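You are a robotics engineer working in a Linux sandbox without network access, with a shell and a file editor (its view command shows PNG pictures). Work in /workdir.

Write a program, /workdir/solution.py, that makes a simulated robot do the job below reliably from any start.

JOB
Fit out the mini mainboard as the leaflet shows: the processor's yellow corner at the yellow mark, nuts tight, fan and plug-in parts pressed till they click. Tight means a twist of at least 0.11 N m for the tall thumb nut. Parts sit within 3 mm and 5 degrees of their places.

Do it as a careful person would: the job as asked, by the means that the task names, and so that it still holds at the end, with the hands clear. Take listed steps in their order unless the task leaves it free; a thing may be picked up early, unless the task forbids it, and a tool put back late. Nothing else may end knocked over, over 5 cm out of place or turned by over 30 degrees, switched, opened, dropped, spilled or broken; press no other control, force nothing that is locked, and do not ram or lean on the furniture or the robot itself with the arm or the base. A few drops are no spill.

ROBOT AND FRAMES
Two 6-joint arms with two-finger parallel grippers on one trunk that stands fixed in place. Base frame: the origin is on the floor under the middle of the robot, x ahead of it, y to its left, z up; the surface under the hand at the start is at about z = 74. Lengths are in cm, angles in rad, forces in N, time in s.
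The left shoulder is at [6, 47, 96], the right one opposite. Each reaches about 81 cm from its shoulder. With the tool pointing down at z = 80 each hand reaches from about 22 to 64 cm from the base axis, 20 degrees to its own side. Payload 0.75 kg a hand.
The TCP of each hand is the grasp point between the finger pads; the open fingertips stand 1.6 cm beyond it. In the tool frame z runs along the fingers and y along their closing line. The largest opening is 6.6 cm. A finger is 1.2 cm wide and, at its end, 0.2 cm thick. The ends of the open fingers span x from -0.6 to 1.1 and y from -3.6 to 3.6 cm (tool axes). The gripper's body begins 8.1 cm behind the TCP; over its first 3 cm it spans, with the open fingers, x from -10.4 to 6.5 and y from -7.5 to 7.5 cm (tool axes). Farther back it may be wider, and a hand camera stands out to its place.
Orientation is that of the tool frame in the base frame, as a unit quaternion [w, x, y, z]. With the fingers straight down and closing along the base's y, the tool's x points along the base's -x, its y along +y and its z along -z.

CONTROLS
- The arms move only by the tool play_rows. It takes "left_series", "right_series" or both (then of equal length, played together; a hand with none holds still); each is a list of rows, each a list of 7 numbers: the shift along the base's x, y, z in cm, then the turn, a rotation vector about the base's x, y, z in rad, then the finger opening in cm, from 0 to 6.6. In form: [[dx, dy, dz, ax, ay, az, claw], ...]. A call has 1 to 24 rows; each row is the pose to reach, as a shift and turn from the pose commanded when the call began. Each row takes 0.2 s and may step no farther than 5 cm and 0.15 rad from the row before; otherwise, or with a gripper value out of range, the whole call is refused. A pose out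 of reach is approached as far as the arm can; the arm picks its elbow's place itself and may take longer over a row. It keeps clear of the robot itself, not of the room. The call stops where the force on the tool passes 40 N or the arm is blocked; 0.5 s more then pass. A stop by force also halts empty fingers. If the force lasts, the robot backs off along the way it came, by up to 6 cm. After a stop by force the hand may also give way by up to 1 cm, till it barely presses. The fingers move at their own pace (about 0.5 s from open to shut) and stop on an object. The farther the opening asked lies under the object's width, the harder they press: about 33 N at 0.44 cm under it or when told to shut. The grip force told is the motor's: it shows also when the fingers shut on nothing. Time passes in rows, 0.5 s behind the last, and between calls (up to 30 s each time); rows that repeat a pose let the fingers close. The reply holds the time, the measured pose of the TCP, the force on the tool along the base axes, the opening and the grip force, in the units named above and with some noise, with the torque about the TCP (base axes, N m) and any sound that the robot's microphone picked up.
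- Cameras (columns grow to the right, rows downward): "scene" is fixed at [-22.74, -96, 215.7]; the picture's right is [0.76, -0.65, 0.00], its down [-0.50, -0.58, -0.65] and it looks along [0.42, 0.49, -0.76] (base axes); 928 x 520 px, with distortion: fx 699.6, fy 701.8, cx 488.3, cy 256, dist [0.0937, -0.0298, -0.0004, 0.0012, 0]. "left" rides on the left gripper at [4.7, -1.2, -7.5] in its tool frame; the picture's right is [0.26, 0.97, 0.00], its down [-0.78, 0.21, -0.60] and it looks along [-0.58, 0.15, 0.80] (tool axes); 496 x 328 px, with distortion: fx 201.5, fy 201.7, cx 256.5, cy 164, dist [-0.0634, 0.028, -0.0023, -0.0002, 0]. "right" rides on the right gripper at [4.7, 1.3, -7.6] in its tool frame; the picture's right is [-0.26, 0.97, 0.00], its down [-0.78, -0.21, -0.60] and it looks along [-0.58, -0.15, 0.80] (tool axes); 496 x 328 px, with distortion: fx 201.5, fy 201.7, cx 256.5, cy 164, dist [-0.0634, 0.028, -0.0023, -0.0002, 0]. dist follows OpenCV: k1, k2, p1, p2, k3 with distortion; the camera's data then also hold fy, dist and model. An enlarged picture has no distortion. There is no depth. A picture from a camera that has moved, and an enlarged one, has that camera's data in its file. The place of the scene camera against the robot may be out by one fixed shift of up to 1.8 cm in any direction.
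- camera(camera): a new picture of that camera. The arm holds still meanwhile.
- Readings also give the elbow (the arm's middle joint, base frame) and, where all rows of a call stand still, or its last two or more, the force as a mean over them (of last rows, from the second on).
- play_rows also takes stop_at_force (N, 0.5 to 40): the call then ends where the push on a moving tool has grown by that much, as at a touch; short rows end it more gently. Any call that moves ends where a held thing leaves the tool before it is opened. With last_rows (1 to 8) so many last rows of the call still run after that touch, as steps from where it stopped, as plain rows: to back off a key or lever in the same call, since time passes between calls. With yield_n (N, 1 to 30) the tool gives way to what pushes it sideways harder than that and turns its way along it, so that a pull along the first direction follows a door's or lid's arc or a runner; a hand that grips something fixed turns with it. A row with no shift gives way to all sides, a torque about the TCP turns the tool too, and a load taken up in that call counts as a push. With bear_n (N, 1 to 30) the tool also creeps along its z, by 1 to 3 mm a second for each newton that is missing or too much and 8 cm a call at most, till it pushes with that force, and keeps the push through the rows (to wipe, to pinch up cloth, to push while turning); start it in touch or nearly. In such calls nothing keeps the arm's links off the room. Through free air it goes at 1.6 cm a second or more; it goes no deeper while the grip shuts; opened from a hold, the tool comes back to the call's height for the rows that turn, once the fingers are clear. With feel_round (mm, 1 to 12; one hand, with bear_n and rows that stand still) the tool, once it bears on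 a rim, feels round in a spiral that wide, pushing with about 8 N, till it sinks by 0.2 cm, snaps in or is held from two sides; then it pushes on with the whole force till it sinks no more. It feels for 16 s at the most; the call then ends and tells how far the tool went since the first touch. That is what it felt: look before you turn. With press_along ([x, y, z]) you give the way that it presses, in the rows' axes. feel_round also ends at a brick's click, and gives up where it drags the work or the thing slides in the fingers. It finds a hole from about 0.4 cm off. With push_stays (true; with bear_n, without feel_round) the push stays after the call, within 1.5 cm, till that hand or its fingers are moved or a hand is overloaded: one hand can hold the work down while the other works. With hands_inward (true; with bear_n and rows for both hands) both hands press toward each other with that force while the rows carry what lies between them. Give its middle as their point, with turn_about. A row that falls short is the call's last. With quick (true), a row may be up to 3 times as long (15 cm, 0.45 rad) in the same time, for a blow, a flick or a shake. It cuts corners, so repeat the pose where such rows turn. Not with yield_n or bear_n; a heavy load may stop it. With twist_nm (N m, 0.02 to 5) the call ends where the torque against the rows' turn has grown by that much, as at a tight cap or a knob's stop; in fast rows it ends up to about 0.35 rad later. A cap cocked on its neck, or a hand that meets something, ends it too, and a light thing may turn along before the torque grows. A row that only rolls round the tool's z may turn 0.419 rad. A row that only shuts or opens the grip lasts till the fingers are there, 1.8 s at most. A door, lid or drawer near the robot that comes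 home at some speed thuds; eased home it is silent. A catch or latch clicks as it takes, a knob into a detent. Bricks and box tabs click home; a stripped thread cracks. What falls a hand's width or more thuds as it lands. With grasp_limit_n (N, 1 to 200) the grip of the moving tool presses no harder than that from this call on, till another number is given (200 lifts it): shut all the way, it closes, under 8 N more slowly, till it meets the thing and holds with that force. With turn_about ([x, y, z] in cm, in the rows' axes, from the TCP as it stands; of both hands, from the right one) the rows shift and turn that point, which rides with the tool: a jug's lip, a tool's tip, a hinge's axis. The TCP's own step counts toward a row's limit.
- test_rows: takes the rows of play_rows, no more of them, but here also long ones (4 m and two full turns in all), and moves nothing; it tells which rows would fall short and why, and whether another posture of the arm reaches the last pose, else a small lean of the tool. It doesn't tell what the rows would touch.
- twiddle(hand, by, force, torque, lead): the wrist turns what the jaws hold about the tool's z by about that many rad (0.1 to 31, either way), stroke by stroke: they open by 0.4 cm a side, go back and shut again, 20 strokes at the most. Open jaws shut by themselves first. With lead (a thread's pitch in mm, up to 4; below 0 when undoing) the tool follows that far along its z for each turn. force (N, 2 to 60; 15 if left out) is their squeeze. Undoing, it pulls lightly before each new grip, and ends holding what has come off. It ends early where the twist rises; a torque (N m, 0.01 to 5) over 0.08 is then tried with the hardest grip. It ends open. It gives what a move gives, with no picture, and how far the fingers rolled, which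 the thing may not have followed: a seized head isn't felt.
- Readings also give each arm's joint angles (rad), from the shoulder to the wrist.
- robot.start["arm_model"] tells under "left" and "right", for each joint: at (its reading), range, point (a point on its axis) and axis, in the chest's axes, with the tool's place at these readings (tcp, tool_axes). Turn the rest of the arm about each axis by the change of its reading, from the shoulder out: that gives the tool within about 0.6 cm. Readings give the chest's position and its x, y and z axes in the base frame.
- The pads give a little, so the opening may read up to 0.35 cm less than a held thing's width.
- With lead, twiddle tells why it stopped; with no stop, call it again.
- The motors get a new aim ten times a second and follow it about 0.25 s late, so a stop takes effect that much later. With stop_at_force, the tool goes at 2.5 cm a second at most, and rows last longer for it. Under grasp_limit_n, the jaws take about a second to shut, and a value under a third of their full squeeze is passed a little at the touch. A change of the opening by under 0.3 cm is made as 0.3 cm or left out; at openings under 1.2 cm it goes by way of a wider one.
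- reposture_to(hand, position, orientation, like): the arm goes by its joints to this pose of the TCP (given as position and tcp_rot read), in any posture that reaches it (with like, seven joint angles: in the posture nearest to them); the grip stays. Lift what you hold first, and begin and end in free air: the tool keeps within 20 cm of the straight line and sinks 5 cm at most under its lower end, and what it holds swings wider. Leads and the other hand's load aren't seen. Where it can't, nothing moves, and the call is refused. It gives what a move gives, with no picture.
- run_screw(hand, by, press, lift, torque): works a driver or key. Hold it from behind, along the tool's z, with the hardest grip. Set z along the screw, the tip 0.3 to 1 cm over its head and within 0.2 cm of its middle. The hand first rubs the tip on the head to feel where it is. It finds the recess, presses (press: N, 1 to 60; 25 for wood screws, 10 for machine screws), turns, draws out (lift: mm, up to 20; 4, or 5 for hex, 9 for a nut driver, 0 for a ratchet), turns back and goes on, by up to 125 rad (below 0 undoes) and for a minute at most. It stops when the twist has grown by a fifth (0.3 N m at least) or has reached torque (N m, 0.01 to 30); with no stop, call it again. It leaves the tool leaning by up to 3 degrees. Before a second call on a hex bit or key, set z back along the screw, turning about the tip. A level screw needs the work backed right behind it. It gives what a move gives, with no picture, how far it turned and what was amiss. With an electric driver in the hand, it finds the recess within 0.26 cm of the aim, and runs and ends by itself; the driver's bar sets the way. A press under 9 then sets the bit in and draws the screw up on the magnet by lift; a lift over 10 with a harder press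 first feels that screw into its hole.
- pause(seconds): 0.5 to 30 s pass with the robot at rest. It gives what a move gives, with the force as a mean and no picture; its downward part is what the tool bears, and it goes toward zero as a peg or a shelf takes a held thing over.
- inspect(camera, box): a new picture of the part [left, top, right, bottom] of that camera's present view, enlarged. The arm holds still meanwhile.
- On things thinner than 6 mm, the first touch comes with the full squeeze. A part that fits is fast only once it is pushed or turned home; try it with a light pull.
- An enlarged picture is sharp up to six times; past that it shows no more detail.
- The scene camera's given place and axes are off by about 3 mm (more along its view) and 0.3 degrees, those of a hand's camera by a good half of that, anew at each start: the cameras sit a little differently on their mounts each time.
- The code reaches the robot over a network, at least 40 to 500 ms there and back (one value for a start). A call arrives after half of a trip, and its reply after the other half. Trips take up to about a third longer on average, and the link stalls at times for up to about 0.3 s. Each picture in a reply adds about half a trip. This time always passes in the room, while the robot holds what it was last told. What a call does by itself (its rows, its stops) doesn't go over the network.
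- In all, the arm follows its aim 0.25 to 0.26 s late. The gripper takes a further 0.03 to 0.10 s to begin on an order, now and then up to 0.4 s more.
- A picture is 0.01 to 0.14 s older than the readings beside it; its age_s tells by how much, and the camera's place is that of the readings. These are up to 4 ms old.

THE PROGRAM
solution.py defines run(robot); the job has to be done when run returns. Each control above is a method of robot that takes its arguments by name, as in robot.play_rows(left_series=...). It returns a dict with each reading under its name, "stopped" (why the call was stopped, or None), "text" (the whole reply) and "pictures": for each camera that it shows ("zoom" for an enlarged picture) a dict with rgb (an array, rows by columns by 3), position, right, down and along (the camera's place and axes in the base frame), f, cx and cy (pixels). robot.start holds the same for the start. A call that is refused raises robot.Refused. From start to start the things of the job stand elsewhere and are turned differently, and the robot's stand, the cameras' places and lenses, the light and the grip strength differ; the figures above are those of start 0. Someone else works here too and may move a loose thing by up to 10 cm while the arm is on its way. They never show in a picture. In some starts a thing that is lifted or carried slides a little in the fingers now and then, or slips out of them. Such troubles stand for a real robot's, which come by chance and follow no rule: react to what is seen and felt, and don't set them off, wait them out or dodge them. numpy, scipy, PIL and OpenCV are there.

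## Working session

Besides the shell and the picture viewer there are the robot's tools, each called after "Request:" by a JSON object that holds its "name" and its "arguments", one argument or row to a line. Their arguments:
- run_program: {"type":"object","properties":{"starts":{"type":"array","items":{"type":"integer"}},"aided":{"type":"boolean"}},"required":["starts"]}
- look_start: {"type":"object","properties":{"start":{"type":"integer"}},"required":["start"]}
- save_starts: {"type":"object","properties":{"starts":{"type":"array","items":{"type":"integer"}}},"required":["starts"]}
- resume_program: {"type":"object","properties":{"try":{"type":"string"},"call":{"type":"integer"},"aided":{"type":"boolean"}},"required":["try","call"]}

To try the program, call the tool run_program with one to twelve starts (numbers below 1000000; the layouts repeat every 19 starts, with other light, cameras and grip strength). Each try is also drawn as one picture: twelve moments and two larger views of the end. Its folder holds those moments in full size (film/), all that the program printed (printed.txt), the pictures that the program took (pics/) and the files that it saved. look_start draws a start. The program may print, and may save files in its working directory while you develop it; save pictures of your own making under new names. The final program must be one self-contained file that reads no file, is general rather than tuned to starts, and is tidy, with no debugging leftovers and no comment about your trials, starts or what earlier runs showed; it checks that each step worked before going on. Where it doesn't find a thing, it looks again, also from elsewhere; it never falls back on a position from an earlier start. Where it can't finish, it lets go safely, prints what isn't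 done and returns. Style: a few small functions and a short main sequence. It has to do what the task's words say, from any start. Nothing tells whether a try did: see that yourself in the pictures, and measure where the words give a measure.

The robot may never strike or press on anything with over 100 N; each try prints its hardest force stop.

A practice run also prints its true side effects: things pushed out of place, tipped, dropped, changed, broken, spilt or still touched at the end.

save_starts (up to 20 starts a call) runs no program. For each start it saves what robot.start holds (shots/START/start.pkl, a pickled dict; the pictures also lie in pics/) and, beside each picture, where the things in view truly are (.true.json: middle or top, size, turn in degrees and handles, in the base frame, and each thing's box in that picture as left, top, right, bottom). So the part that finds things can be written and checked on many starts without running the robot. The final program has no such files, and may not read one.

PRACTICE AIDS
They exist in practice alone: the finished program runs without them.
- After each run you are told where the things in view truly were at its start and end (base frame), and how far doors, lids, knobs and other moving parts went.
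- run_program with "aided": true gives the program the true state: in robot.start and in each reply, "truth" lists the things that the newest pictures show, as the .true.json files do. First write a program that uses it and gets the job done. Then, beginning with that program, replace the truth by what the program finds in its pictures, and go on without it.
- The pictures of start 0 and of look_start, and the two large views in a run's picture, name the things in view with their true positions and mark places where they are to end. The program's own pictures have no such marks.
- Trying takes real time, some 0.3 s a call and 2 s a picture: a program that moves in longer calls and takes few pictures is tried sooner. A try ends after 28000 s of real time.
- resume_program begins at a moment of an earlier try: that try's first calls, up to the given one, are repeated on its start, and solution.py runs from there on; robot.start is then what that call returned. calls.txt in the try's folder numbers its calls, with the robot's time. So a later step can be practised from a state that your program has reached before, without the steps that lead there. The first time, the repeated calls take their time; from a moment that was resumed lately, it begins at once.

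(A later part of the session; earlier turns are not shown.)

```bash
cd /workdir; cat src/9_moves.py src/9c_main.py
```

```text
def between(hand, A, B, step):
    """Joint angles, one set a row, that lead from one tool pose to another."""
    start, end = hand.joints(A), hand.joints(B)
    rows = max(np.linalg.norm(A[:3, 3] - B[:3, 3]) / step, np.abs(end - start).max() / .135, angle(A, B) / .135)
    return list(np.linspace(start, end, int(rows) + 2)[1:])


def travel(world, hand, T):
    """Moves to a pose: straight up, across where the gripper and its load clear everything, and straight down."""
    points, relief, start = gripper_points(hand.opening)[0], Relief(world.scene()), hand.true(hand.wanted)
    if hand.held:
        points = np.vstack([points, apply(hand.held.T, cloud(hand.held.solids))])
    ways = []
    for extra, vias in (0, []), (3, []), (7, []), (3, [hand.home]), (10, [hand.home]):
        up, down = (shifted(end, Z * (np.clip(relief.depth(end[None], points, 3)[0] + 1.2, 0, 12) + extra)) for end in (start, T))
        across = [q for A, B in zip([up, *vias], [*vias, down]) for q in between(hand, A, B, 3.5)]
        ways.append((max(relief.depth(hand.true(np.array(across)), points, 3).max(), -.5), up, across, down))
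    _, up, across, down = min(ways, key=lambda way: way[0])
    hand.trim = np.zeros(6)
    hand.play([*between(hand, start, up, 1.8), hand.joints(up), *across, hand.joints(down), *between(hand, down, T, 1.5)])


def park(world, hand):
    if np.linalg.norm(hand.pose[:3, 3] - hand.home[:3, 3]) > 3:
        travel(world, hand, hand.home)


def sight(world, seer, hand, points):
    """A view of the points from either hand, that knows what the working hand and its load hide."""
    view = seer.look(points)
    if seer is not hand:
        view.covers += [(finger_shape(hand.width, .1, None), hand.pose), (GRIPPER, hand.pose)]
    if hand.held:
        view.covers += [(hidden(hand.held.solids, .15), hand.pose @ hand.held.T)]
    return view


def watch(world, hand, board, shift):
    """Finds the board in a view from the idle hand. Gives the view."""
    watcher = world.other(hand)
    view = sight(world, watcher, hand, corners(BOARD[:1], board))
    world.watched, share = register(world, watcher, [view], board, shift, .3)
    if share < .48:
        world.board_lost = True
        raise Setback("the board isn't where it was")
    return view


def follow_board(world, hand):
    """Follows the board, which slides when it is worked on, with the idle hand's camera. Gives the view."""
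    before = world.watched
    view = watch(world, hand, before, 0)
    world.board = world.board @ inv(before) @ world.watched
    return view


def approach(world, hand, T):
    """Brings one hand to a pose over the board and the other to where it can watch, and finds the board with both."""
    watcher = world.other(hand)
    if np.linalg.norm(hand.pose[:3, 3] - T[:3, 3]) > 12:
        park(world, watcher)
    travel(world, hand, T)
    post = aimed(watcher, T[:3, 3] * (1, 1, 0) + Z * (TABLE + 2), 0, .6, 38)
    if np.linalg.norm(watcher.pose[:3, 3] - post[:3, 3]) > 3:
        travel(world, watcher, post)
    watch(world, hand, levelled(world.board, TABLE), .4)
    board, share = register(world, hand, [sight(world, hand, hand, corners(BOARD[:1], world.watched))], world.watched, .25)
    world.board = board if share > .5 else world.watched


def yellowness(views, T):
    """How yellow the views are where the processor's yellow corner would be."""
    spot = apply(T, np.array([[-1., -1, .58], [-1.2, -.7, .58], [-.7, -1.2, .58]]))
    seen = [view.colours(view.project(spot)[None])[0][view.sharpness(spot) > 0] for view in views]
    red, green, blue = np.log(np.vstack(seen + [np.ones((1, 3))]) + .05).mean(0)
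    return (red + green) / 2 - blue


def identify(world, thing, T, views):
    """Fits a loose part in close views, and settles the quarter turns that its outline leaves open."""
    scene, count = world.scene(thing), {'processor': 4, 'heat sink': 2, 'cooler': 2}.get(thing.kind, 1)
    tries = [fit_loose(thing.kind, T @ turn, .2, views, scene) for turn in turns(4)[:count]]
    return max(tries, key=lambda t: t[1] + 3 * (thing.kind == 'processor' and yellowness(views, t[0])))


def review(world, hand, thing):
    """Looks at a loose part and its neighbours from close by, and corrects their poses. Gives the closest view."""
    centre = middle(thing.solids, thing.T)
    views = [hand.look(around(centre, 11))]
    board, share = register(world, hand, views, levelled(world.board, TABLE), .4, .2)
    world.board = board if share > .6 else world.board
    for other in world.loose:
        if other is not thing and np.linalg.norm(corners(other.solids, other.T) - centre, axis=1).min() < 8:
            T, share = fit_loose(other.kind, other.T, .3, views, world.scene(other))
            other.T = T if share > .6 else other.T
    T, share = fit_about(thing.solids, thing.T, doubt_of(thing.kind, thing.T, .5, .4), views, world.scene(thing), around(0, 1))
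    tries = [(None, 0)]
    for searched in (False, True):
        if share > .45:
            views[1:] = [hand.look(corners(hidden(thing.solids, .6), T))]
            T, share = identify(world, thing, T, views)
            tries.append(((T, views[1]), share))
        if searched or share > .75:
            break
        area = grid(*[np.arange(-12, 12, CELL)] * 2, [0])[:, :, 0] + (*centre[:2], TABLE)
        T, share = find([Backdrop(view, world.scene(thing)) for view in views], thing.kind, area, world.scene(thing))
    if best(tries)[1] < .55:
        world.thing_lost = True
        raise Setback(f"the {thing.kind} isn't where it was seen")
    thing.T, view = best(tries)[0]
    return view


def hover(world, step):
    """Brings a hand over the handiest part for a step, and plans the grasp on what it sees from there."""
    route, things = Route(world, step), [thing for thing in world.loose if thing.kind == step.kind]
    if not things:
        world.thing_lost = True
        raise Setback(f'no {step.kind} was found')
    thing = min(things, key=lambda thing: route.take(thing)[0] - 5 * world.on_board(thing.T))
    looked = None
    for _ in range(5):
        cost, hand, tool, thing.hold = route.take(thing)
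        T = thing.T @ tool
        if np.isinf(cost):
            break
        if looked is hand and angle(T, hand.pose) < .3 and np.linalg.norm(T[:3, 3] - hand.pose[:3, 3]) < 9:
            return hand, thing, tool, view
        park(world, world.other(hand))
        travel(world, hand, shifted(T, 3.5 * Z - 3.5 * T[:3, 2]))
        hand.grip(thing.hold.width + 3)
        looked, view = hand, review(world, hand, thing)
    raise Setback(f'no way was found to take the {step.kind}')


def straddle(hand, T, depth):
    """Lowers the open fingers to pose T, `depth` below a part's top. The first bit tells gently whether they land on it."""
    if depth > .7:
        hand.go(shifted(T, Z * (depth - .55)), .5)
    if (hand.pose - T)[2, 3] > depth - .2 > .5 or np.abs(hand.settle(T, .09)).max() > .4:
        raise Setback("the fingers didn't get down")


def clamped(thing):
    """The held part's pose in the tool, corrected so that the gripped faces lie flat against the fingers."""
    normals = (thing.T @ turns(PARTS[thing.kind].fold) @ thing.hold.frame)[:, :3, 1]
    normal = max([*normals, *-normals], key=lambda normal: normal[1])
    T = pose(Z * TIP, np.cross(normal, Y)) @ shifted(thing.T, -Z * TIP)
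    return shifted(T, -Y * middle(thing.solids, T)[1])


def fetch(world, step):
    """Takes a part for a step, and lifts it."""
    hand, thing, tool, view = hover(world, step)
    width, relief = thing.hold.width, Relief(world.scene(thing))
    opening = min(width + PLAY + np.array([0, .4, .8]), key=lambda wide: crowding(relief, (thing.T @ tool)[None], wide) - wide / 20)
    hand.grip(opening)
    depth = corners(thing.solids, thing.T)[:, 2].max() - apply(thing.T @ tool @ FINGERS, Z * TIP)[2]
    hand.go(shifted(thing.T @ tool, Z * max(depth + 1.1, 4)))
    hand.settle(shifted(thing.T @ tool, Z * (depth + 1.1)), .2)
    views = [view, hand.look(corners(hidden(thing.solids, .4), thing.T))]
    T, share = fit_loose(thing.kind, thing.T, .15, views, world.scene(thing))
    if min(share, fit(thing.solids, T, np.full(6, .001), views[1:], world.scene(thing), 1)[1] + .1) < .4:
        raise Setback(f'the {thing.kind} has moved')
    thing.T = thing.origin = T
    for higher in (0, .15):
        hand.grip(opening)
        straddle(hand, shifted(T @ tool, Z * higher), 0 if higher else depth)
        hand.grip(0)
        if hand.width < width + .1:
            break
    if not -.38 - .3 * thing.hold.rough < hand.width - width < .1:
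        raise Setback(f"the {thing.kind} wasn't gripped as planned")
    world.loose.remove(thing)
    hand.held, thing.T, thing.width = thing, inv(hand.pose) @ T, hand.width
    thing.T = clamped(thing)
    hand.go(shifted(hand.pose, Z * 4), .8)
    return hand


def fit_held(world, hand, views, carried=False):
    """Corrects the pose of the held part, which may tilt between the fingers, or slide far on its way. Tells if it was seen."""
    thing, along = hand.held, unit(np.cross(hand.pose[:3, 1], Z))
    T = hand.pose @ (thing.T if hand.opening else clamped(thing))
    reach = min(np.ptp(corners(thing.solids, T) @ along) / 2, 3.6)
    slides = [-.6 * Z, *(way * by * along for by in np.arange(.6, reach + .1, .6) for way in (-1, 1))]
    roll = .03 if hand.opening else .004 if thing.kind == 'memory' else .014
    doubt = spread_about(T, hand.pose @ pose(Z * 1.2), (.22, .05, .22), (roll, .07, roll))
    scene = [(BENCH[0], world.board), *world.scene()]
    T, share = by_fins(thing.kind, *fit_about(thing.solids, T, doubt, views, scene, slides * carried), views, scene)
    if share > .33:
        thing.T = inv(hand.pose) @ T
    return share > .33


def let_go(hand, force=2):
    """Opens the fingers with no side load on them and draws them up. Gives the part, with its pose on the bench."""
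    hand.push(-force * Z)
    thing, hand.held = hand.held, None
    thing.T = hand.pose @ thing.T
    hand.grip(thing.width + PLAY)
    hand.go(shifted(hand.pose, Z * 4), .8)
    return thing


def lay_down(world, hand, place):
    """Sets the held part down on a free spot of the bench."""
    park(world, world.other(hand))
    travel(world, hand, shifted(place @ inv(hand.held.T), Z * 2))
    if not hand.held.hold.rough:
        fit_held(world, hand, [hand.look(corners(hidden(hand.held.solids, .5), hand.pose @ hand.held.T))], True)
    T = place @ inv(hand.held.T)
    if np.abs(hand.settle(shifted(T, Z * 1), .15)).max() > .5:
        raise Setback(f"the {hand.held.kind} didn't get down to the bench")
    hand.go(shifted(T, Z * -.45), .2)
    world.loose.append(let_go(hand))
def steps(board):
    """The leaflet's steps: each part with its seat on the board. The studs farthest from the robot come first."""
    studs = sorted(STUDS, key=lambda stud: -apply(board, np.r_[stud, 0])[0])
    seats = [('processor', SOCKET, 1.5), ('heat sink', (2.6, -6.2), 1.5), ('drive', (-3.6, -6.2), 1.5),
             ('radio', (-7.2, 1.2), 1.6), *(('spacer', stud, 1.36) for stud in studs), ('cooler', SOCKET, 2.1),
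             *(('nut', stud, 2.72) for stud in studs), ('fan', SOCKET, 4.89), *(('memory', (x, .8), 1.5) for x in SLOTS)]
    return [Thing(kind, pose((*at, height))) for kind, at, height in seats]


def fit_part(world, step):
    """Brings a part to its seat, by way of stops on the bench if need be, and makes it fast."""
    for _ in range(5):
        if step in world.mounted:
            break
        hand = next((hand for hand in world.hands if hand.held), None)
        if world.thing_lost and not hand:
            survey(world)
        stale = bool(hand) and world.setbacks > 1
        hand = hand or fetch(world, step)
        at_seat, place = Route(world, step).put(hand, stale)
        if at_seat:
            seat = step.T @ min(turns(PARTS[step.kind].fold), key=lambda twin: angle(world.board @ step.T @ twin, place))
            (plug if step.kind == 'memory' else insert)(world, hand, step, seat)
        else:
            lay_down(world, hand, place)
    if step not in world.mounted:
        raise Setback(f"the {step.kind} didn't get to its seat")
    if step.kind == 'nut':
        tighten(world, step)
    elif PARTS[step.kind].clicks:
        click_in(world, step)


def withdraw(world):
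    """Frees the fingers of all but a part that they carry. That is lifted, and an empty hand goes home."""
    for hand in world.hands:
        hand.push(0 * Z)
        if hand.held and abs(hand.width - hand.held.width) > .3:
            hand.held, world.thing_lost = None, True
        if not hand.held:
            hand.grip(hand.width + PLAY)
    for hand in world.hands:
        if hand.held and not world.board_lost:
            hand.go(shifted(hand.pose, Z * 3), .8)
            hand.swing(shifted(hand.pose, Z * 2))
        else:
            park(world, hand)
            hand.swing(hand.home)


def persist(world, task, *arguments):
    """Tries a task again after each setback, from a clean state. Tells whether it got done."""
    for world.setbacks in range(8):
        try:
            if world.setbacks:
                withdraw(world)
            if world.board_lost:
                relocate(world)
            task(world, *arguments)
            return True
        except (Setback, world.hands[0].robot.Refused) as setback:
            print('Trying again, because', setback)
    return False


def relocate(world):
    """Finds the board anew with a free hand."""
    hand = next(hand for hand in world.hands if not hand.held)
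    parts = [Solid(apply(T, s.corners), s.colour, s.sides) for solids, T in world.parts(np.eye(4)) for s in solids]
    world.board, world.board_lost = locate_board(hand, parts), False
    hand.swing(hand.home)


def prepare(world):
    world.board = calibrate(world.hands)
    world.due = steps(world.board)


def finish(world):
    """Puts down whatever is still held, and takes the hands away."""
    for hand in world.hands:
        if hand.held:
            lay_down(world, hand, hand.held.origin)
        park(world, hand)


def run(robot):
    world = World(robot)
    if not persist(world, prepare):
        return print("Nothing is done: the board wasn't found.")
    while world.due and persist(world, fit_part, world.due[0]):
        world.due.pop(0)
    persist(world, finish)
    print('Not done: ' + ', '.join(step.kind for step in world.due) if world.due else 'The board is fitted out.')
```

```bash
cd /workdir; cat src/9b_seat.py src/4_hand.py
```

```text
def close_views(world, hand, solids, seat):
    """Close views of a part, held or on its seat, from both hands. They are set by the board, in the working hand's frame."""
    watcher, wide = world.other(hand), follow_board(world, hand)
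    frame = corners(hidden(solids, .4), world.board @ seat)
    if hand.held:
        frame = np.vstack([frame, corners(hidden(solids, .3), hand.pose @ hand.held.T)])
    own, side = sight(world, hand, hand, frame), sight(world, watcher, hand, apply(world.watched @ inv(world.board), frame))
    board, share = register(world, hand, [sight(world, hand, hand, corners(BOARD[:1], world.board)), own], world.board, .12)
    world.board = board if share > .45 else world.board
    side.T = world.board @ inv(register(world, watcher, [wide, side], world.watched, .12)[0]) @ side.T
    for view in (own, side) if hand.held else ():
        view.covers.pop()
    return [own, side]


def misplacement(solids, seat, T):
    """How far a part's foot stands aside of its seat, and how far above or below their places its corners are at most."""
    points = corners(solids)
    d = apply(inv(seat) @ T, points) - points
    return np.linalg.norm(d[points[:, 2] < .01, :2], axis=1).max(), np.abs(d[:, 2]).max()


def inspect(world, hand, step, height):
    """Measures how high a part stands over its seat. One that is off its seat counts as loose again."""
    views, seat = close_views(world, hand, step.solids, step.T), world.board @ step.T
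    T, share = fit(step.solids, shifted(seat, Z * height), np.array([.1, .1, .15, .03, .03, .02]), views,
                   [(BENCH[0], world.board), *world.scene(step)], 5)
    aside, lift = misplacement(step.solids, seat, T)
    wrong_way = step.kind == 'processor' and yellowness(views, T) < .1
    amiss = share < .3 or aside > .25 or lift > PARTS[step.kind].rest + .09 or wrong_way
    if (share > .5 and aside > .45 and step.kind != 'nut') if step.fast else amiss:
        world.mounted.remove(step)
        step.fast = False
        world.loose.append(Thing(step.kind, T))
        raise Setback(f"the {step.kind} doesn't sit on its seat")
    return (inv(seat) @ T)[2, 3]


def outward(hand, T):
    return spin(Z, hand.bearing(T[:3, 3] - WRIST * T[:3, 2])) @ X


def peck(hand, goal, part, short, toe=np.eye(4)):
    """Lines the held part's toe up over its goal, by the joints that swing it sideways, and dips it with the others.

    It comes down `short` of the goal, since the soft arm slides outward on what it meets. Gives the miss."""
    T, still = goal @ inv(hand.held.T), [0, 3, 5]
    goal, held, out = goal @ toe, hand.held.T @ toe, outward(hand, T)
    across, reach = np.cross(Z, out), min(np.abs(corners(hand.held.solids)[:, :2]).max(), 3) * (part.fold < 24)
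    start, end = (hand.joints(shifted(T, Z * (part.rim + up) - out * (short + up / 4.5))) for up in (.45, 0))
    start[still] = end[still]
    above, bias = hand.true(start), np.zeros(2)
    if np.abs(hand.settle(above, .15)).max() > .5:
        raise Setback(f"the {hand.held.kind} didn't get to its place over the seat")
    for again in range(8):
        end[still] = hand.q[still]
        landing = hand.true(end) @ held
        miss = np.array([across @ (landing - goal)[:3, 3], offset(goal, landing)[5]])
        if np.hypot(*miss * (1, reach)) < .035:
            break
        bias -= .4 * miss * bool(again)
        aim = goal @ pose(turn=Z * bias[1]) @ inv(goal) @ shifted(above, across * bias[0])
        hand.play([hand.joints(shifted(aim, (across + Z) * back)) for back in (.6, .6, .48, .36, .24, .12, 0)])
    start[still] = end[still] = hand.q[still]
    hand.play(list(np.linspace(start, end + (end - start) * (part.rim - part.inside + .2) / .45, 5)[1:]))
    return (hand.pose @ held - goal)[:3, 3]


def press(hand, forces, T):
    """Pushes straight down on the spot of pose T, harder and harder, till something clicks or gives way. Tells if it clicked."""
    hand.heard, height = False, hand.pose[2, 3]
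    for force in forces:
        if not hand.heard and hand.pose[2, 3] > height - .7:
            hand.push(-Z * force, shifted(T, Z * (hand.pose - T)[2, 3]))
    return hand.heard


def fingertips(hand):
    """Where the fingertips lie on the held part."""
    return apply(inv(hand.held.T) @ FINGERS, Z * TIP)


def tuck(hand, goal, short):
    """Sets one end of a memory module, its toe, into the slot and slides it up to the slot's end. Tells if it seems in.

    The toe is the end nearer to the grip, or else the far one, unless the arm is nearly stretched."""
    along, part, far = fingertips(hand)[1], PARTS['memory'], goal[:3, 1] @ outward(hand, goal @ inv(hand.held.T))
    way = np.sign(along if abs(along) > .5 else far * (hand.q[2] - .62))
    toe, slant = pose(Y * way * 6.65), pose(turn=-X * way * .055)
    miss = peck(hand, goal @ toe @ pose(-Y * way * .45) @ slant @ inv(toe), part, short, toe)
    if miss[2] > .1:
        hand.rub(-4.5 * goal[:3, 0] * np.sign(miss @ goal[:3, 0]))
    if ((hand.pose @ hand.held.T - goal) @ toe)[2, 3] > part.inside:
        return False
    hand.go(goal @ toe @ pose((0, way * .15, .1)) @ slant @ inv(hand.held.T @ toe), .12)
    hand.push(4 * way * goal[:3, 1] - 6 * Z)
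    hand.push(-7 * Z)
    return True


def held_off(world, hand, seat):
    """Looks how far the held part is aside of its seat and above it."""
    seen = fit_held(world, hand, close_views(world, hand, hand.held.solids, seat))
    return misplacement(hand.held.solids, world.board @ seat, hand.pose @ hand.held.T) if seen else (np.inf, np.inf)


def sunk_in(world, hand, seat, part):
    """Takes a part that seems to have entered farther in, and tells whether it truly is in."""
    if part.free:
        hand.wanted = hand.q
        hand.go(shifted(world.board @ seat @ inv(hand.held.T), Z * part.free), .3)
        miss = (hand.pose @ hand.held.T - world.board @ seat)[:3, 3]
        return miss[2] < (part.free + part.inside) / 2 and np.hypot(*miss[:2]) < .5
    hand.push(-Z * (10 if part.clicks else 5))
    hand.push(-Z * 3)
    aside, lift = held_off(world, hand, seat)
    return aside < .16 and lift < part.inside + .03


def line_up(world, hand, seat, height, carried):
    """Holds the part over its seat and measures how it lies in the fingers, once more if that has changed much."""
    for _ in range(3):
        before = hand.held.T
        hand.go(shifted(world.board @ seat @ inv(before), Z * height), 1)
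        seen = fit_held(world, hand, close_views(world, hand, hand.held.solids, seat), carried)
        if seen and np.linalg.norm((hand.held.T - before)[:3, 3]) < .5:
            return
        carried = True
    raise Setback(f"it isn't clear how the {hand.held.kind} lies in the fingers")


def tries_at(world, hand, step, seat, count, looks):
    """Brings the held part over its seat. Gives goals and shortfalls for pecks, spread ever wider, with a new look at times."""
    rim = PARTS[step.kind].rim
    approach(world, hand, shifted(world.board @ seat @ inv(hand.held.T), Z * (rim + 6)))
    for attempt in range(count):
        if attempt % looks == 0:
            line_up(world, hand, seat, rim + 1.1, attempt == 0)
        else:
            follow_board(world, hand)
        spread = CHANCE.normal(size=3) * np.minimum(attempt * np.array([.01, .01, .02]), .05)
        yield shifted(world.board @ seat, spread * (1, 1, 0)), .07 + spread[2]
    raise Setback(f"the {step.kind} didn't go in")


def insert(world, hand, step, seat):
    """Feels the held part into its seat and lets it go there."""
    part = PARTS[step.kind]
    for goal, short in tries_at(world, hand, step, seat, 12, 3):
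        hand.heard = False
        if peck(hand, goal, part, short)[2] < part.inside + .05 * (not part.free) and sunk_in(world, hand, seat, part):
            let_go(hand)
            world.mounted.append(step)
            step.fast = hand.heard
            return inspect(world, hand, step, part.rest / 2)


def stands(world, hand, seat):
    """Eases the grip on a memory module and tells whether it stands in its slot by itself. If not, it is gripped again."""
    thing = hand.held
    for opening in (0, 1.05):
        T = hand.pose @ thing.T
        hand.grip(opening)
        thing.T = inv(hand.pose) @ T
        aside, _ = held_off(world, hand, seat)
        miss = offset(world.board @ seat, hand.pose @ thing.T)
        if aside > .2 or miss[2] > .48 or abs(miss[4]) > .05:
            hand.grip(0)
            return False
    return True


def straightened(world, hand, seat):
    """Looks whether the module's toe is in the slot, and swings its heel over it. Gives the tool's pose for that, or None."""
    for _ in range(3):
        seen = fit_held(world, hand, close_views(world, hand, hand.held.solids, seat))
        miss = offset(world.board @ seat, hand.pose @ hand.held.T)
        toe, heel = sorted((miss[:3] + np.cross(miss[3:], Y * end) for end in (-6.65, 6.65)), key=lambda end: end[2])
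        if not seen or abs(toe[0]) > .22 or abs(toe[1]) > .3:
            break
        T = nudged(world.board @ seat, miss * (0, 1, 1, 1, 0, 0)) @ inv(hand.held.T)
        if toe[2] + abs(heel[0]) < .42:
            return T
        hand.push(-8 * Z, T)


def plug(world, hand, step, seat):
    """Presses a memory module into its slot till it clicks. One that is held too badly for that is left in it, to be taken anew."""
    for goal, short in tries_at(world, hand, step, seat, 8, 1):
        T = straightened(world, hand, seat) if tuck(hand, goal, short) else None
        if T is None:
            continue
        if press(hand, (12, 17, 21, 25), T):
            let_go(hand, 4)
            world.mounted.append(step)
            return inspect(world, hand, step, 0)
        hand.push(-5 * Z)
        _, along, depth = fingertips(hand)
        if (abs(along) > 1.5 or depth < 1.1) and stands(world, hand, seat):
            return world.loose.append(let_go(hand, 0))


def click_in(world, step):
    """Presses on a part with the fingertips till it clicks."""
    hand, tool = best_press(world, step)
    aside = CHANCE.normal(size=3) * np.ptp(corners(step.solids), axis=0) * (.05, .05, 0) * bool(world.setbacks)
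    approach(world, hand, shifted(world.board @ step.T @ tool, Z * 2.5))
    hand.grip(0)
    T = world.board @ step.T @ shifted(tool, aside)
    hand.settle(shifted(T, Z * (PARTS[step.kind].rest + .5)), .08)
    hand.heard = False
    hand.go(T, .25)
    clicked = hand.heard or press(hand, (10, 17, 22, 26, 30, 33), T)
    step.fast |= clicked
    hand.push(0 * Z)
    hand.go(shifted(T, Z * 3.5))
    hand.grip(4)
    if inspect(world, hand, step, 0) > (.2 if clicked else .1 if step.fast else .05):
        raise Setback(f"the {step.kind} didn't click")


def stroke(hand, poses, squeeze):
    """Grips the nut, turns it through the poses, lets go and turns back. Gives the twist at the end of the turn."""
    path, slack = list(hand.joints(poses)), .2 if squeeze == FULL_SQUEEZE else .3
    if np.linalg.norm(hand.pose[:3, 3] - poses[0, :3, 3]) > slack and np.abs(hand.settle(poses[0], slack * .65)).max() > .35:
        raise Setback("the fingers didn't get to the nut")
    hand.grip(0, squeeze)
    if hand.width < 1.6:
        raise Setback("the nut wasn't gripped")
    hand.play([*path[1:-1:2], path[-1]], quick=True)
    twist = abs(hand.reply[hand.side + '_torque'][2])
    hand.grip(NUT_OPENING)
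    hand.play([*path[-2:0:-2], path[0]], quick=True)
    return twist


def screw(world, hand, step, tools, height, turn, squeeze):
    """Turns a nut by so many rad, stroke by stroke. Gives the last twist and the nut's height as it is seen afterwards."""
    tools = tools[:17] if squeeze == FULL_SQUEEZE else tools
    sweep = (len(tools) - 1) * 2 * np.pi / 48
    hand.settle(shifted(world.board @ step.T @ tools[0], Z * (height + 1.4)), .15)
    for count in range(int(np.ceil(turn / sweep))):
        if count % (1 if squeeze == FULL_SQUEEZE else 4) == 0 < count:
            follow_board(world, hand)
        height = max(height - sweep * PITCH / 2 / np.pi, 0)
        twist = stroke(hand, shifted(world.board @ step.T @ tools, Z * height), squeeze)
        step.fast = True
    hand.go(shifted(world.board @ step.T @ tools[0], Z * 3))
    return twist, max(inspect(world, hand, step, height), 0)


def tighten(world, step):
    """Runs a nut down with a light grip, which can't drag the board. Then turns it with the hardest one till the fingers slide."""
    hand, tools = best_stroke(world, step)
    approach(world, hand, shifted(world.board @ step.T @ tools[0], Z * 3))
    hand.grip(NUT_OPENING)
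    height, squeeze, spare = max(inspect(world, hand, step, .3), 0), LIGHT_SQUEEZE, 0
    for _ in range(9):
        due, before = height / PITCH * 2 * np.pi, height
        if height < .07:
            squeeze = FULL_SQUEEZE
        turn = min(due + 4, 22)
        twist, height = screw(world, hand, step, tools, height, turn, squeeze)
        if squeeze == FULL_SQUEEZE:
            spare = max(spare + turn - due * (not spare), 0)
            if height < .12 and spare > (3 if twist > .125 else 11):
                return
        elif turn > due or before - height < .06:
            squeeze = FULL_SQUEEZE
    raise Setback("the nut didn't go down")
SHOULDERS = {'left': np.array([6, 47, 96.]), 'right': np.array([6, -47, 96.])}
UPPER_ARM, FOREARM, WRIST = np.array([5.955, 0, 30]), 30, 19.98
STIFFNESS = np.array([200, 200, 235, 45, 105, 25])  # N m / rad
JOINT_RANGE = (-3, -1.8, .3, -3, -1.8, -3), (3, 1.215, 3.1, 3, 2.19, 3)
OPEN, FULL_SQUEEZE, LIGHT_SQUEEZE = 6.6, 200, 13


def forward(side, q):
    """Tool poses for one or many sets of six joint angles."""
    R = spin(Z, q[..., 0]) @ spin(Y, q[..., 1])
    elbow = SHOULDERS[side] + R @ UPPER_ARM
    R = R @ spin(Y, q[..., 2] - np.pi / 2)
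    T = np.zeros(q.shape[:-1] + (4, 4)) + np.eye(4)
    T[..., :3, :3] = R @ spin(X, q[..., 3]) @ spin(Y, q[..., 4]) @ spin(X, q[..., 5]) @ spin(Y, np.pi / 2)
    T[..., :3, 3] = elbow + FOREARM * R[..., 0] + WRIST * T[..., :3, 2]
    return T


def inverse(side, T):
    """Joint angles for one or many tool poses."""
    x, y, z = (T[..., :3, 3] - WRIST * T[..., :3, 2] - SHOULDERS[side]).T
    out, upper, crook = np.hypot(x, y), np.linalg.norm(UPPER_ARM), np.arctan2(UPPER_ARM[0], UPPER_ARM[2])
    bend = np.arccos(np.clip((out ** 2 + z ** 2 - upper ** 2 - FOREARM ** 2) / (2 * upper * FOREARM), -1, 1))
    swing = np.arctan2(y, x)
    lift = np.arctan2(out, z) - np.arctan2(FOREARM * np.sin(bend), upper + FOREARM * np.cos(bend)) - crook
    M = spin(Y, np.pi / 2 - lift - bend - crook) @ spin(Z, -swing) @ T[..., :3, :3] @ spin(Y, -np.pi / 2)
    return np.stack([swing, lift, bend + crook, np.arctan2(M[..., 1, 0], -M[..., 2, 0]),
                     np.arccos(np.clip(M[..., 0, 0], -1, 1)), np.arctan2(M[..., 0, 1], M[..., 0, 2])], -1)


def lag(q, way):
    """How far the soft joints rest behind their command, after moving in the given directions."""
    load, lean = np.sin(q[1] + .196), np.cos(q[1] + q[2] + q[4] - np.pi / 2)
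    return (way * np.array([5, 6.3 + 10.4 * load, 8, 3, 1.7, 5]) - (0, 7.1 + 19.6 * load, 10, 0, 6 * lean, 0)) / 1000


def upright(at, yaw=0., lean=0.):
    """A tool pose that points down and leans towards the direction `yaw`."""
    return pose(at, spin(Z, yaw) @ spin(Y, np.pi - lean))


def camera_pose(picture):
    axes = np.array([picture['right'], picture['down'], picture['along']]).T
    return pose(picture['position'], Rotation.from_matrix(axes).as_matrix())


class Hand:
    """One arm with its gripper and camera. Poses are true ones; `offsets` leads from the motors' readings to them."""

    def __init__(self, robot, side):
        self.robot, self.side, self.sign = robot, side, np.sign(SHOULDERS[side][1])
        self.offsets, self.trim, self.white = np.zeros(6), np.zeros(6), np.full(3, 150.)
        self.opening, self.held, self.heard = OPEN, None, False
        self.note(robot.start)
        self.lens = robot.start['pictures'][side]
        self.given_mount = self.mount = inv(self.read) @ camera_pose(self.lens)
        self.aim, self.wanted = self.read, self.q
        self.home = upright([27, 38 * self.sign, 102], 0, .2)

    def note(self, reply):
        w, x, y, z = reply[self.side + '_tcp_rot']
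        self.read = pose(reply[self.side + '_position'], Rotation.from_quat([x, y, z, w]).as_matrix())
        self.q, self.width, self.reply = inverse(self.side, self.read), reply[self.side + '_width'], reply
        self.heard |= any('heard' in line and ('snap' in line or 'click' in line) for line in reply['text'].split('\n'))

    def true(self, q):
        return forward(self.side, q + self.offsets)

    def joints(self, T):
        return inverse(self.side, T) - self.offsets

    def command(self, q):
        """The pose to ask for these joint angles, kept within their range: the robot would replace any other by one of its own."""
        return forward(self.side, np.clip(q, *JOINT_RANGE))

    def bearing(self, point):
        return np.arctan2(*(point - SHOULDERS[self.side])[1::-1])

    @property
    def pose(self):
        return self.true(self.q)

    def send(self, aims, quick=False, **options):
        """Commands the poses one after the other, with rows between them where they lie too far apart."""
        steps = []
        for old, new in zip([self.aim, *aims], aims):
            d = offset(old, new)
            n = int(max(np.linalg.norm(d[:3]) / 4.7, np.linalg.norm(d[3:]) / (.4 if quick else .145))) + 1
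            steps += [nudged(old, d * k / n) for k in range(1, n + 1)]
        for first in range(0, len(steps), 24):
            rows = [[*(T[:3, 3] - self.aim[:3, 3]), *Rotation.from_matrix(T[:3, :3] @ self.aim[:3, :3].T).as_rotvec(),
                     self.opening] for T in steps[first:first + 24]]
            self.note(self.robot.play_rows(**{self.side + '_series': np.round(rows, 5).tolist()}, quick=quick, **options))
            self.aim = steps[first:first + 24][-1]
            if self.reply['stopped']:
                self.aim, self.wanted = self.read, self.q
                raise Setback(f"the {self.side} arm was stopped: {self.reply['stopped']}")

    def play(self, path, quick=False):
        """Follows joint angles, one set a row, and makes up for the joints' lag."""
        behind, self.wanted = [self.q, self.q, *path], path[-1]
        self.send([self.command(q + self.trim + lag(q, np.clip((q - old) / .003, -1, 1))) for q, old in zip(path, behind)], quick)

    def go(self, T, step=2.):
        """Moves the tool along a straight line."""
        start = self.true(self.wanted)
        d = offset(start, T)
        n = int(max(np.linalg.norm(d[:3]) / step, np.linalg.norm(d[3:]) / .09)) + 1
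        self.play([self.joints(nudged(start, d * k / n)) for k in range(1, n + 1)])

    def settle(self, T, tolerance):
        """Comes down on a pose, again if need be, till the sticking joints rest there. Gives the remaining miss."""
        for again in range(5):
            if again:
                self.trim = np.clip(self.trim + .5 * (self.wanted - self.q), -.025, .025)
                self.go(shifted(T, .8 * Z))
            self.go(T, .5)
            miss = self.pose[:3, 3] - T[:3, 3]
            if np.abs(miss).max() < tolerance:
                break
        return miss

    def bend(self, force):
        """How far the joints give way to a force on the tool."""
        return (self.true(self.q + np.eye(6) * 1e-5) - self.pose)[:, :3, 3] * 1e3 @ force / STIFFNESS

    def rub(self, force):
        """Adds a force to the present command, and then the opposite one, so that what is pressed down slides to and fro."""
        q, bend = inverse(self.side, self.aim), self.bend(force)
        self.send([self.command(q + bend * k / 3) for k in (1, 2, 3, 3, 1, 0, -1, -2, -3, -3, -1, 0, 1, 2, 0)])

    def push(self, force, T=None):
        """Commands the joints just so far past their rest, or past a pose near by, that the tool presses with this force."""
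        q = self.q if T is None else self.joints(T)
        aim = self.command(q + lag(q, np.clip((q - self.q) / .01, -1, 1)) + self.bend(force))
        self.send([nudged(self.aim, offset(self.aim, aim) / 2), aim, aim])
        self.wanted = self.q

    def swing(self, T):
        """Lets the robot move the arm by its joints; afterwards the commanded pose is known exactly."""
        q = self.joints(T)
        aim = self.command(q + lag(q, np.sign(q - self.q)))
        x, y, z, w = Rotation.from_matrix(aim[:3, :3]).as_quat()
        like = np.insert(q * ((-1, 1, 1, -1, 1, -1) if self.side == 'left' else 1), 2, 0)
        self.note(self.robot.reposture_to(hand=self.side, position=aim[:3, 3].tolist(), orientation=[w, x, y, z],
                                          like=like.tolist()))
        self.aim, self.wanted = aim, q

    def grip(self, opening, squeeze=FULL_SQUEEZE):
        if min(opening, OPEN) != self.opening:
            self.opening = float(min(opening, OPEN))
            self.send([self.aim] * 3, grasp_limit_n=squeeze)

    def look(self, points):
        """A view from the hand's camera, enlarged to frame the given points."""
        size = np.array(self.lens['rgb'].shape[1::-1])
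        p = apply(inv(self.pose @ self.mount), points)
        p = np.clip(p[:, :2] / np.maximum(p[:, 2:], .1), -1.3, 1.3)
        square = (p ** 2).sum(1, keepdims=True)
        p = p * (1 + self.lens['dist'][0] * square + self.lens['dist'][1] * square ** 2)
        p = p * self.lens['f'] + (self.lens['cx'], self.lens['cy'])
        span = np.clip((np.ptp(p, axis=0) / size).max() * 1.1, 1 / 6, 1)
        return self.snap(np.clip((p.min(0) + p.max(0)) / 2 / size - span / 2, 0, 1 - span), span)

    def snap(self, corner=(0, 0), span=1.):
        """A view of a part of the camera's field, given in fractions of it."""
        size = np.array(self.lens['rgb'].shape[1::-1])
        frame = [int(v) for v in (*size * corner, *size * np.add(corner, span))]
        picture = self.robot.inspect(camera=self.side, box=frame)['pictures']['zoom']
        self.q = inverse(self.side, camera_pose(picture) @ inv(self.given_mount))
        view = View(picture, self.pose @ self.mount, self.white)
        view.covers = [(finger_shape(self.width, .08, None), self.pose)]
        return view
```

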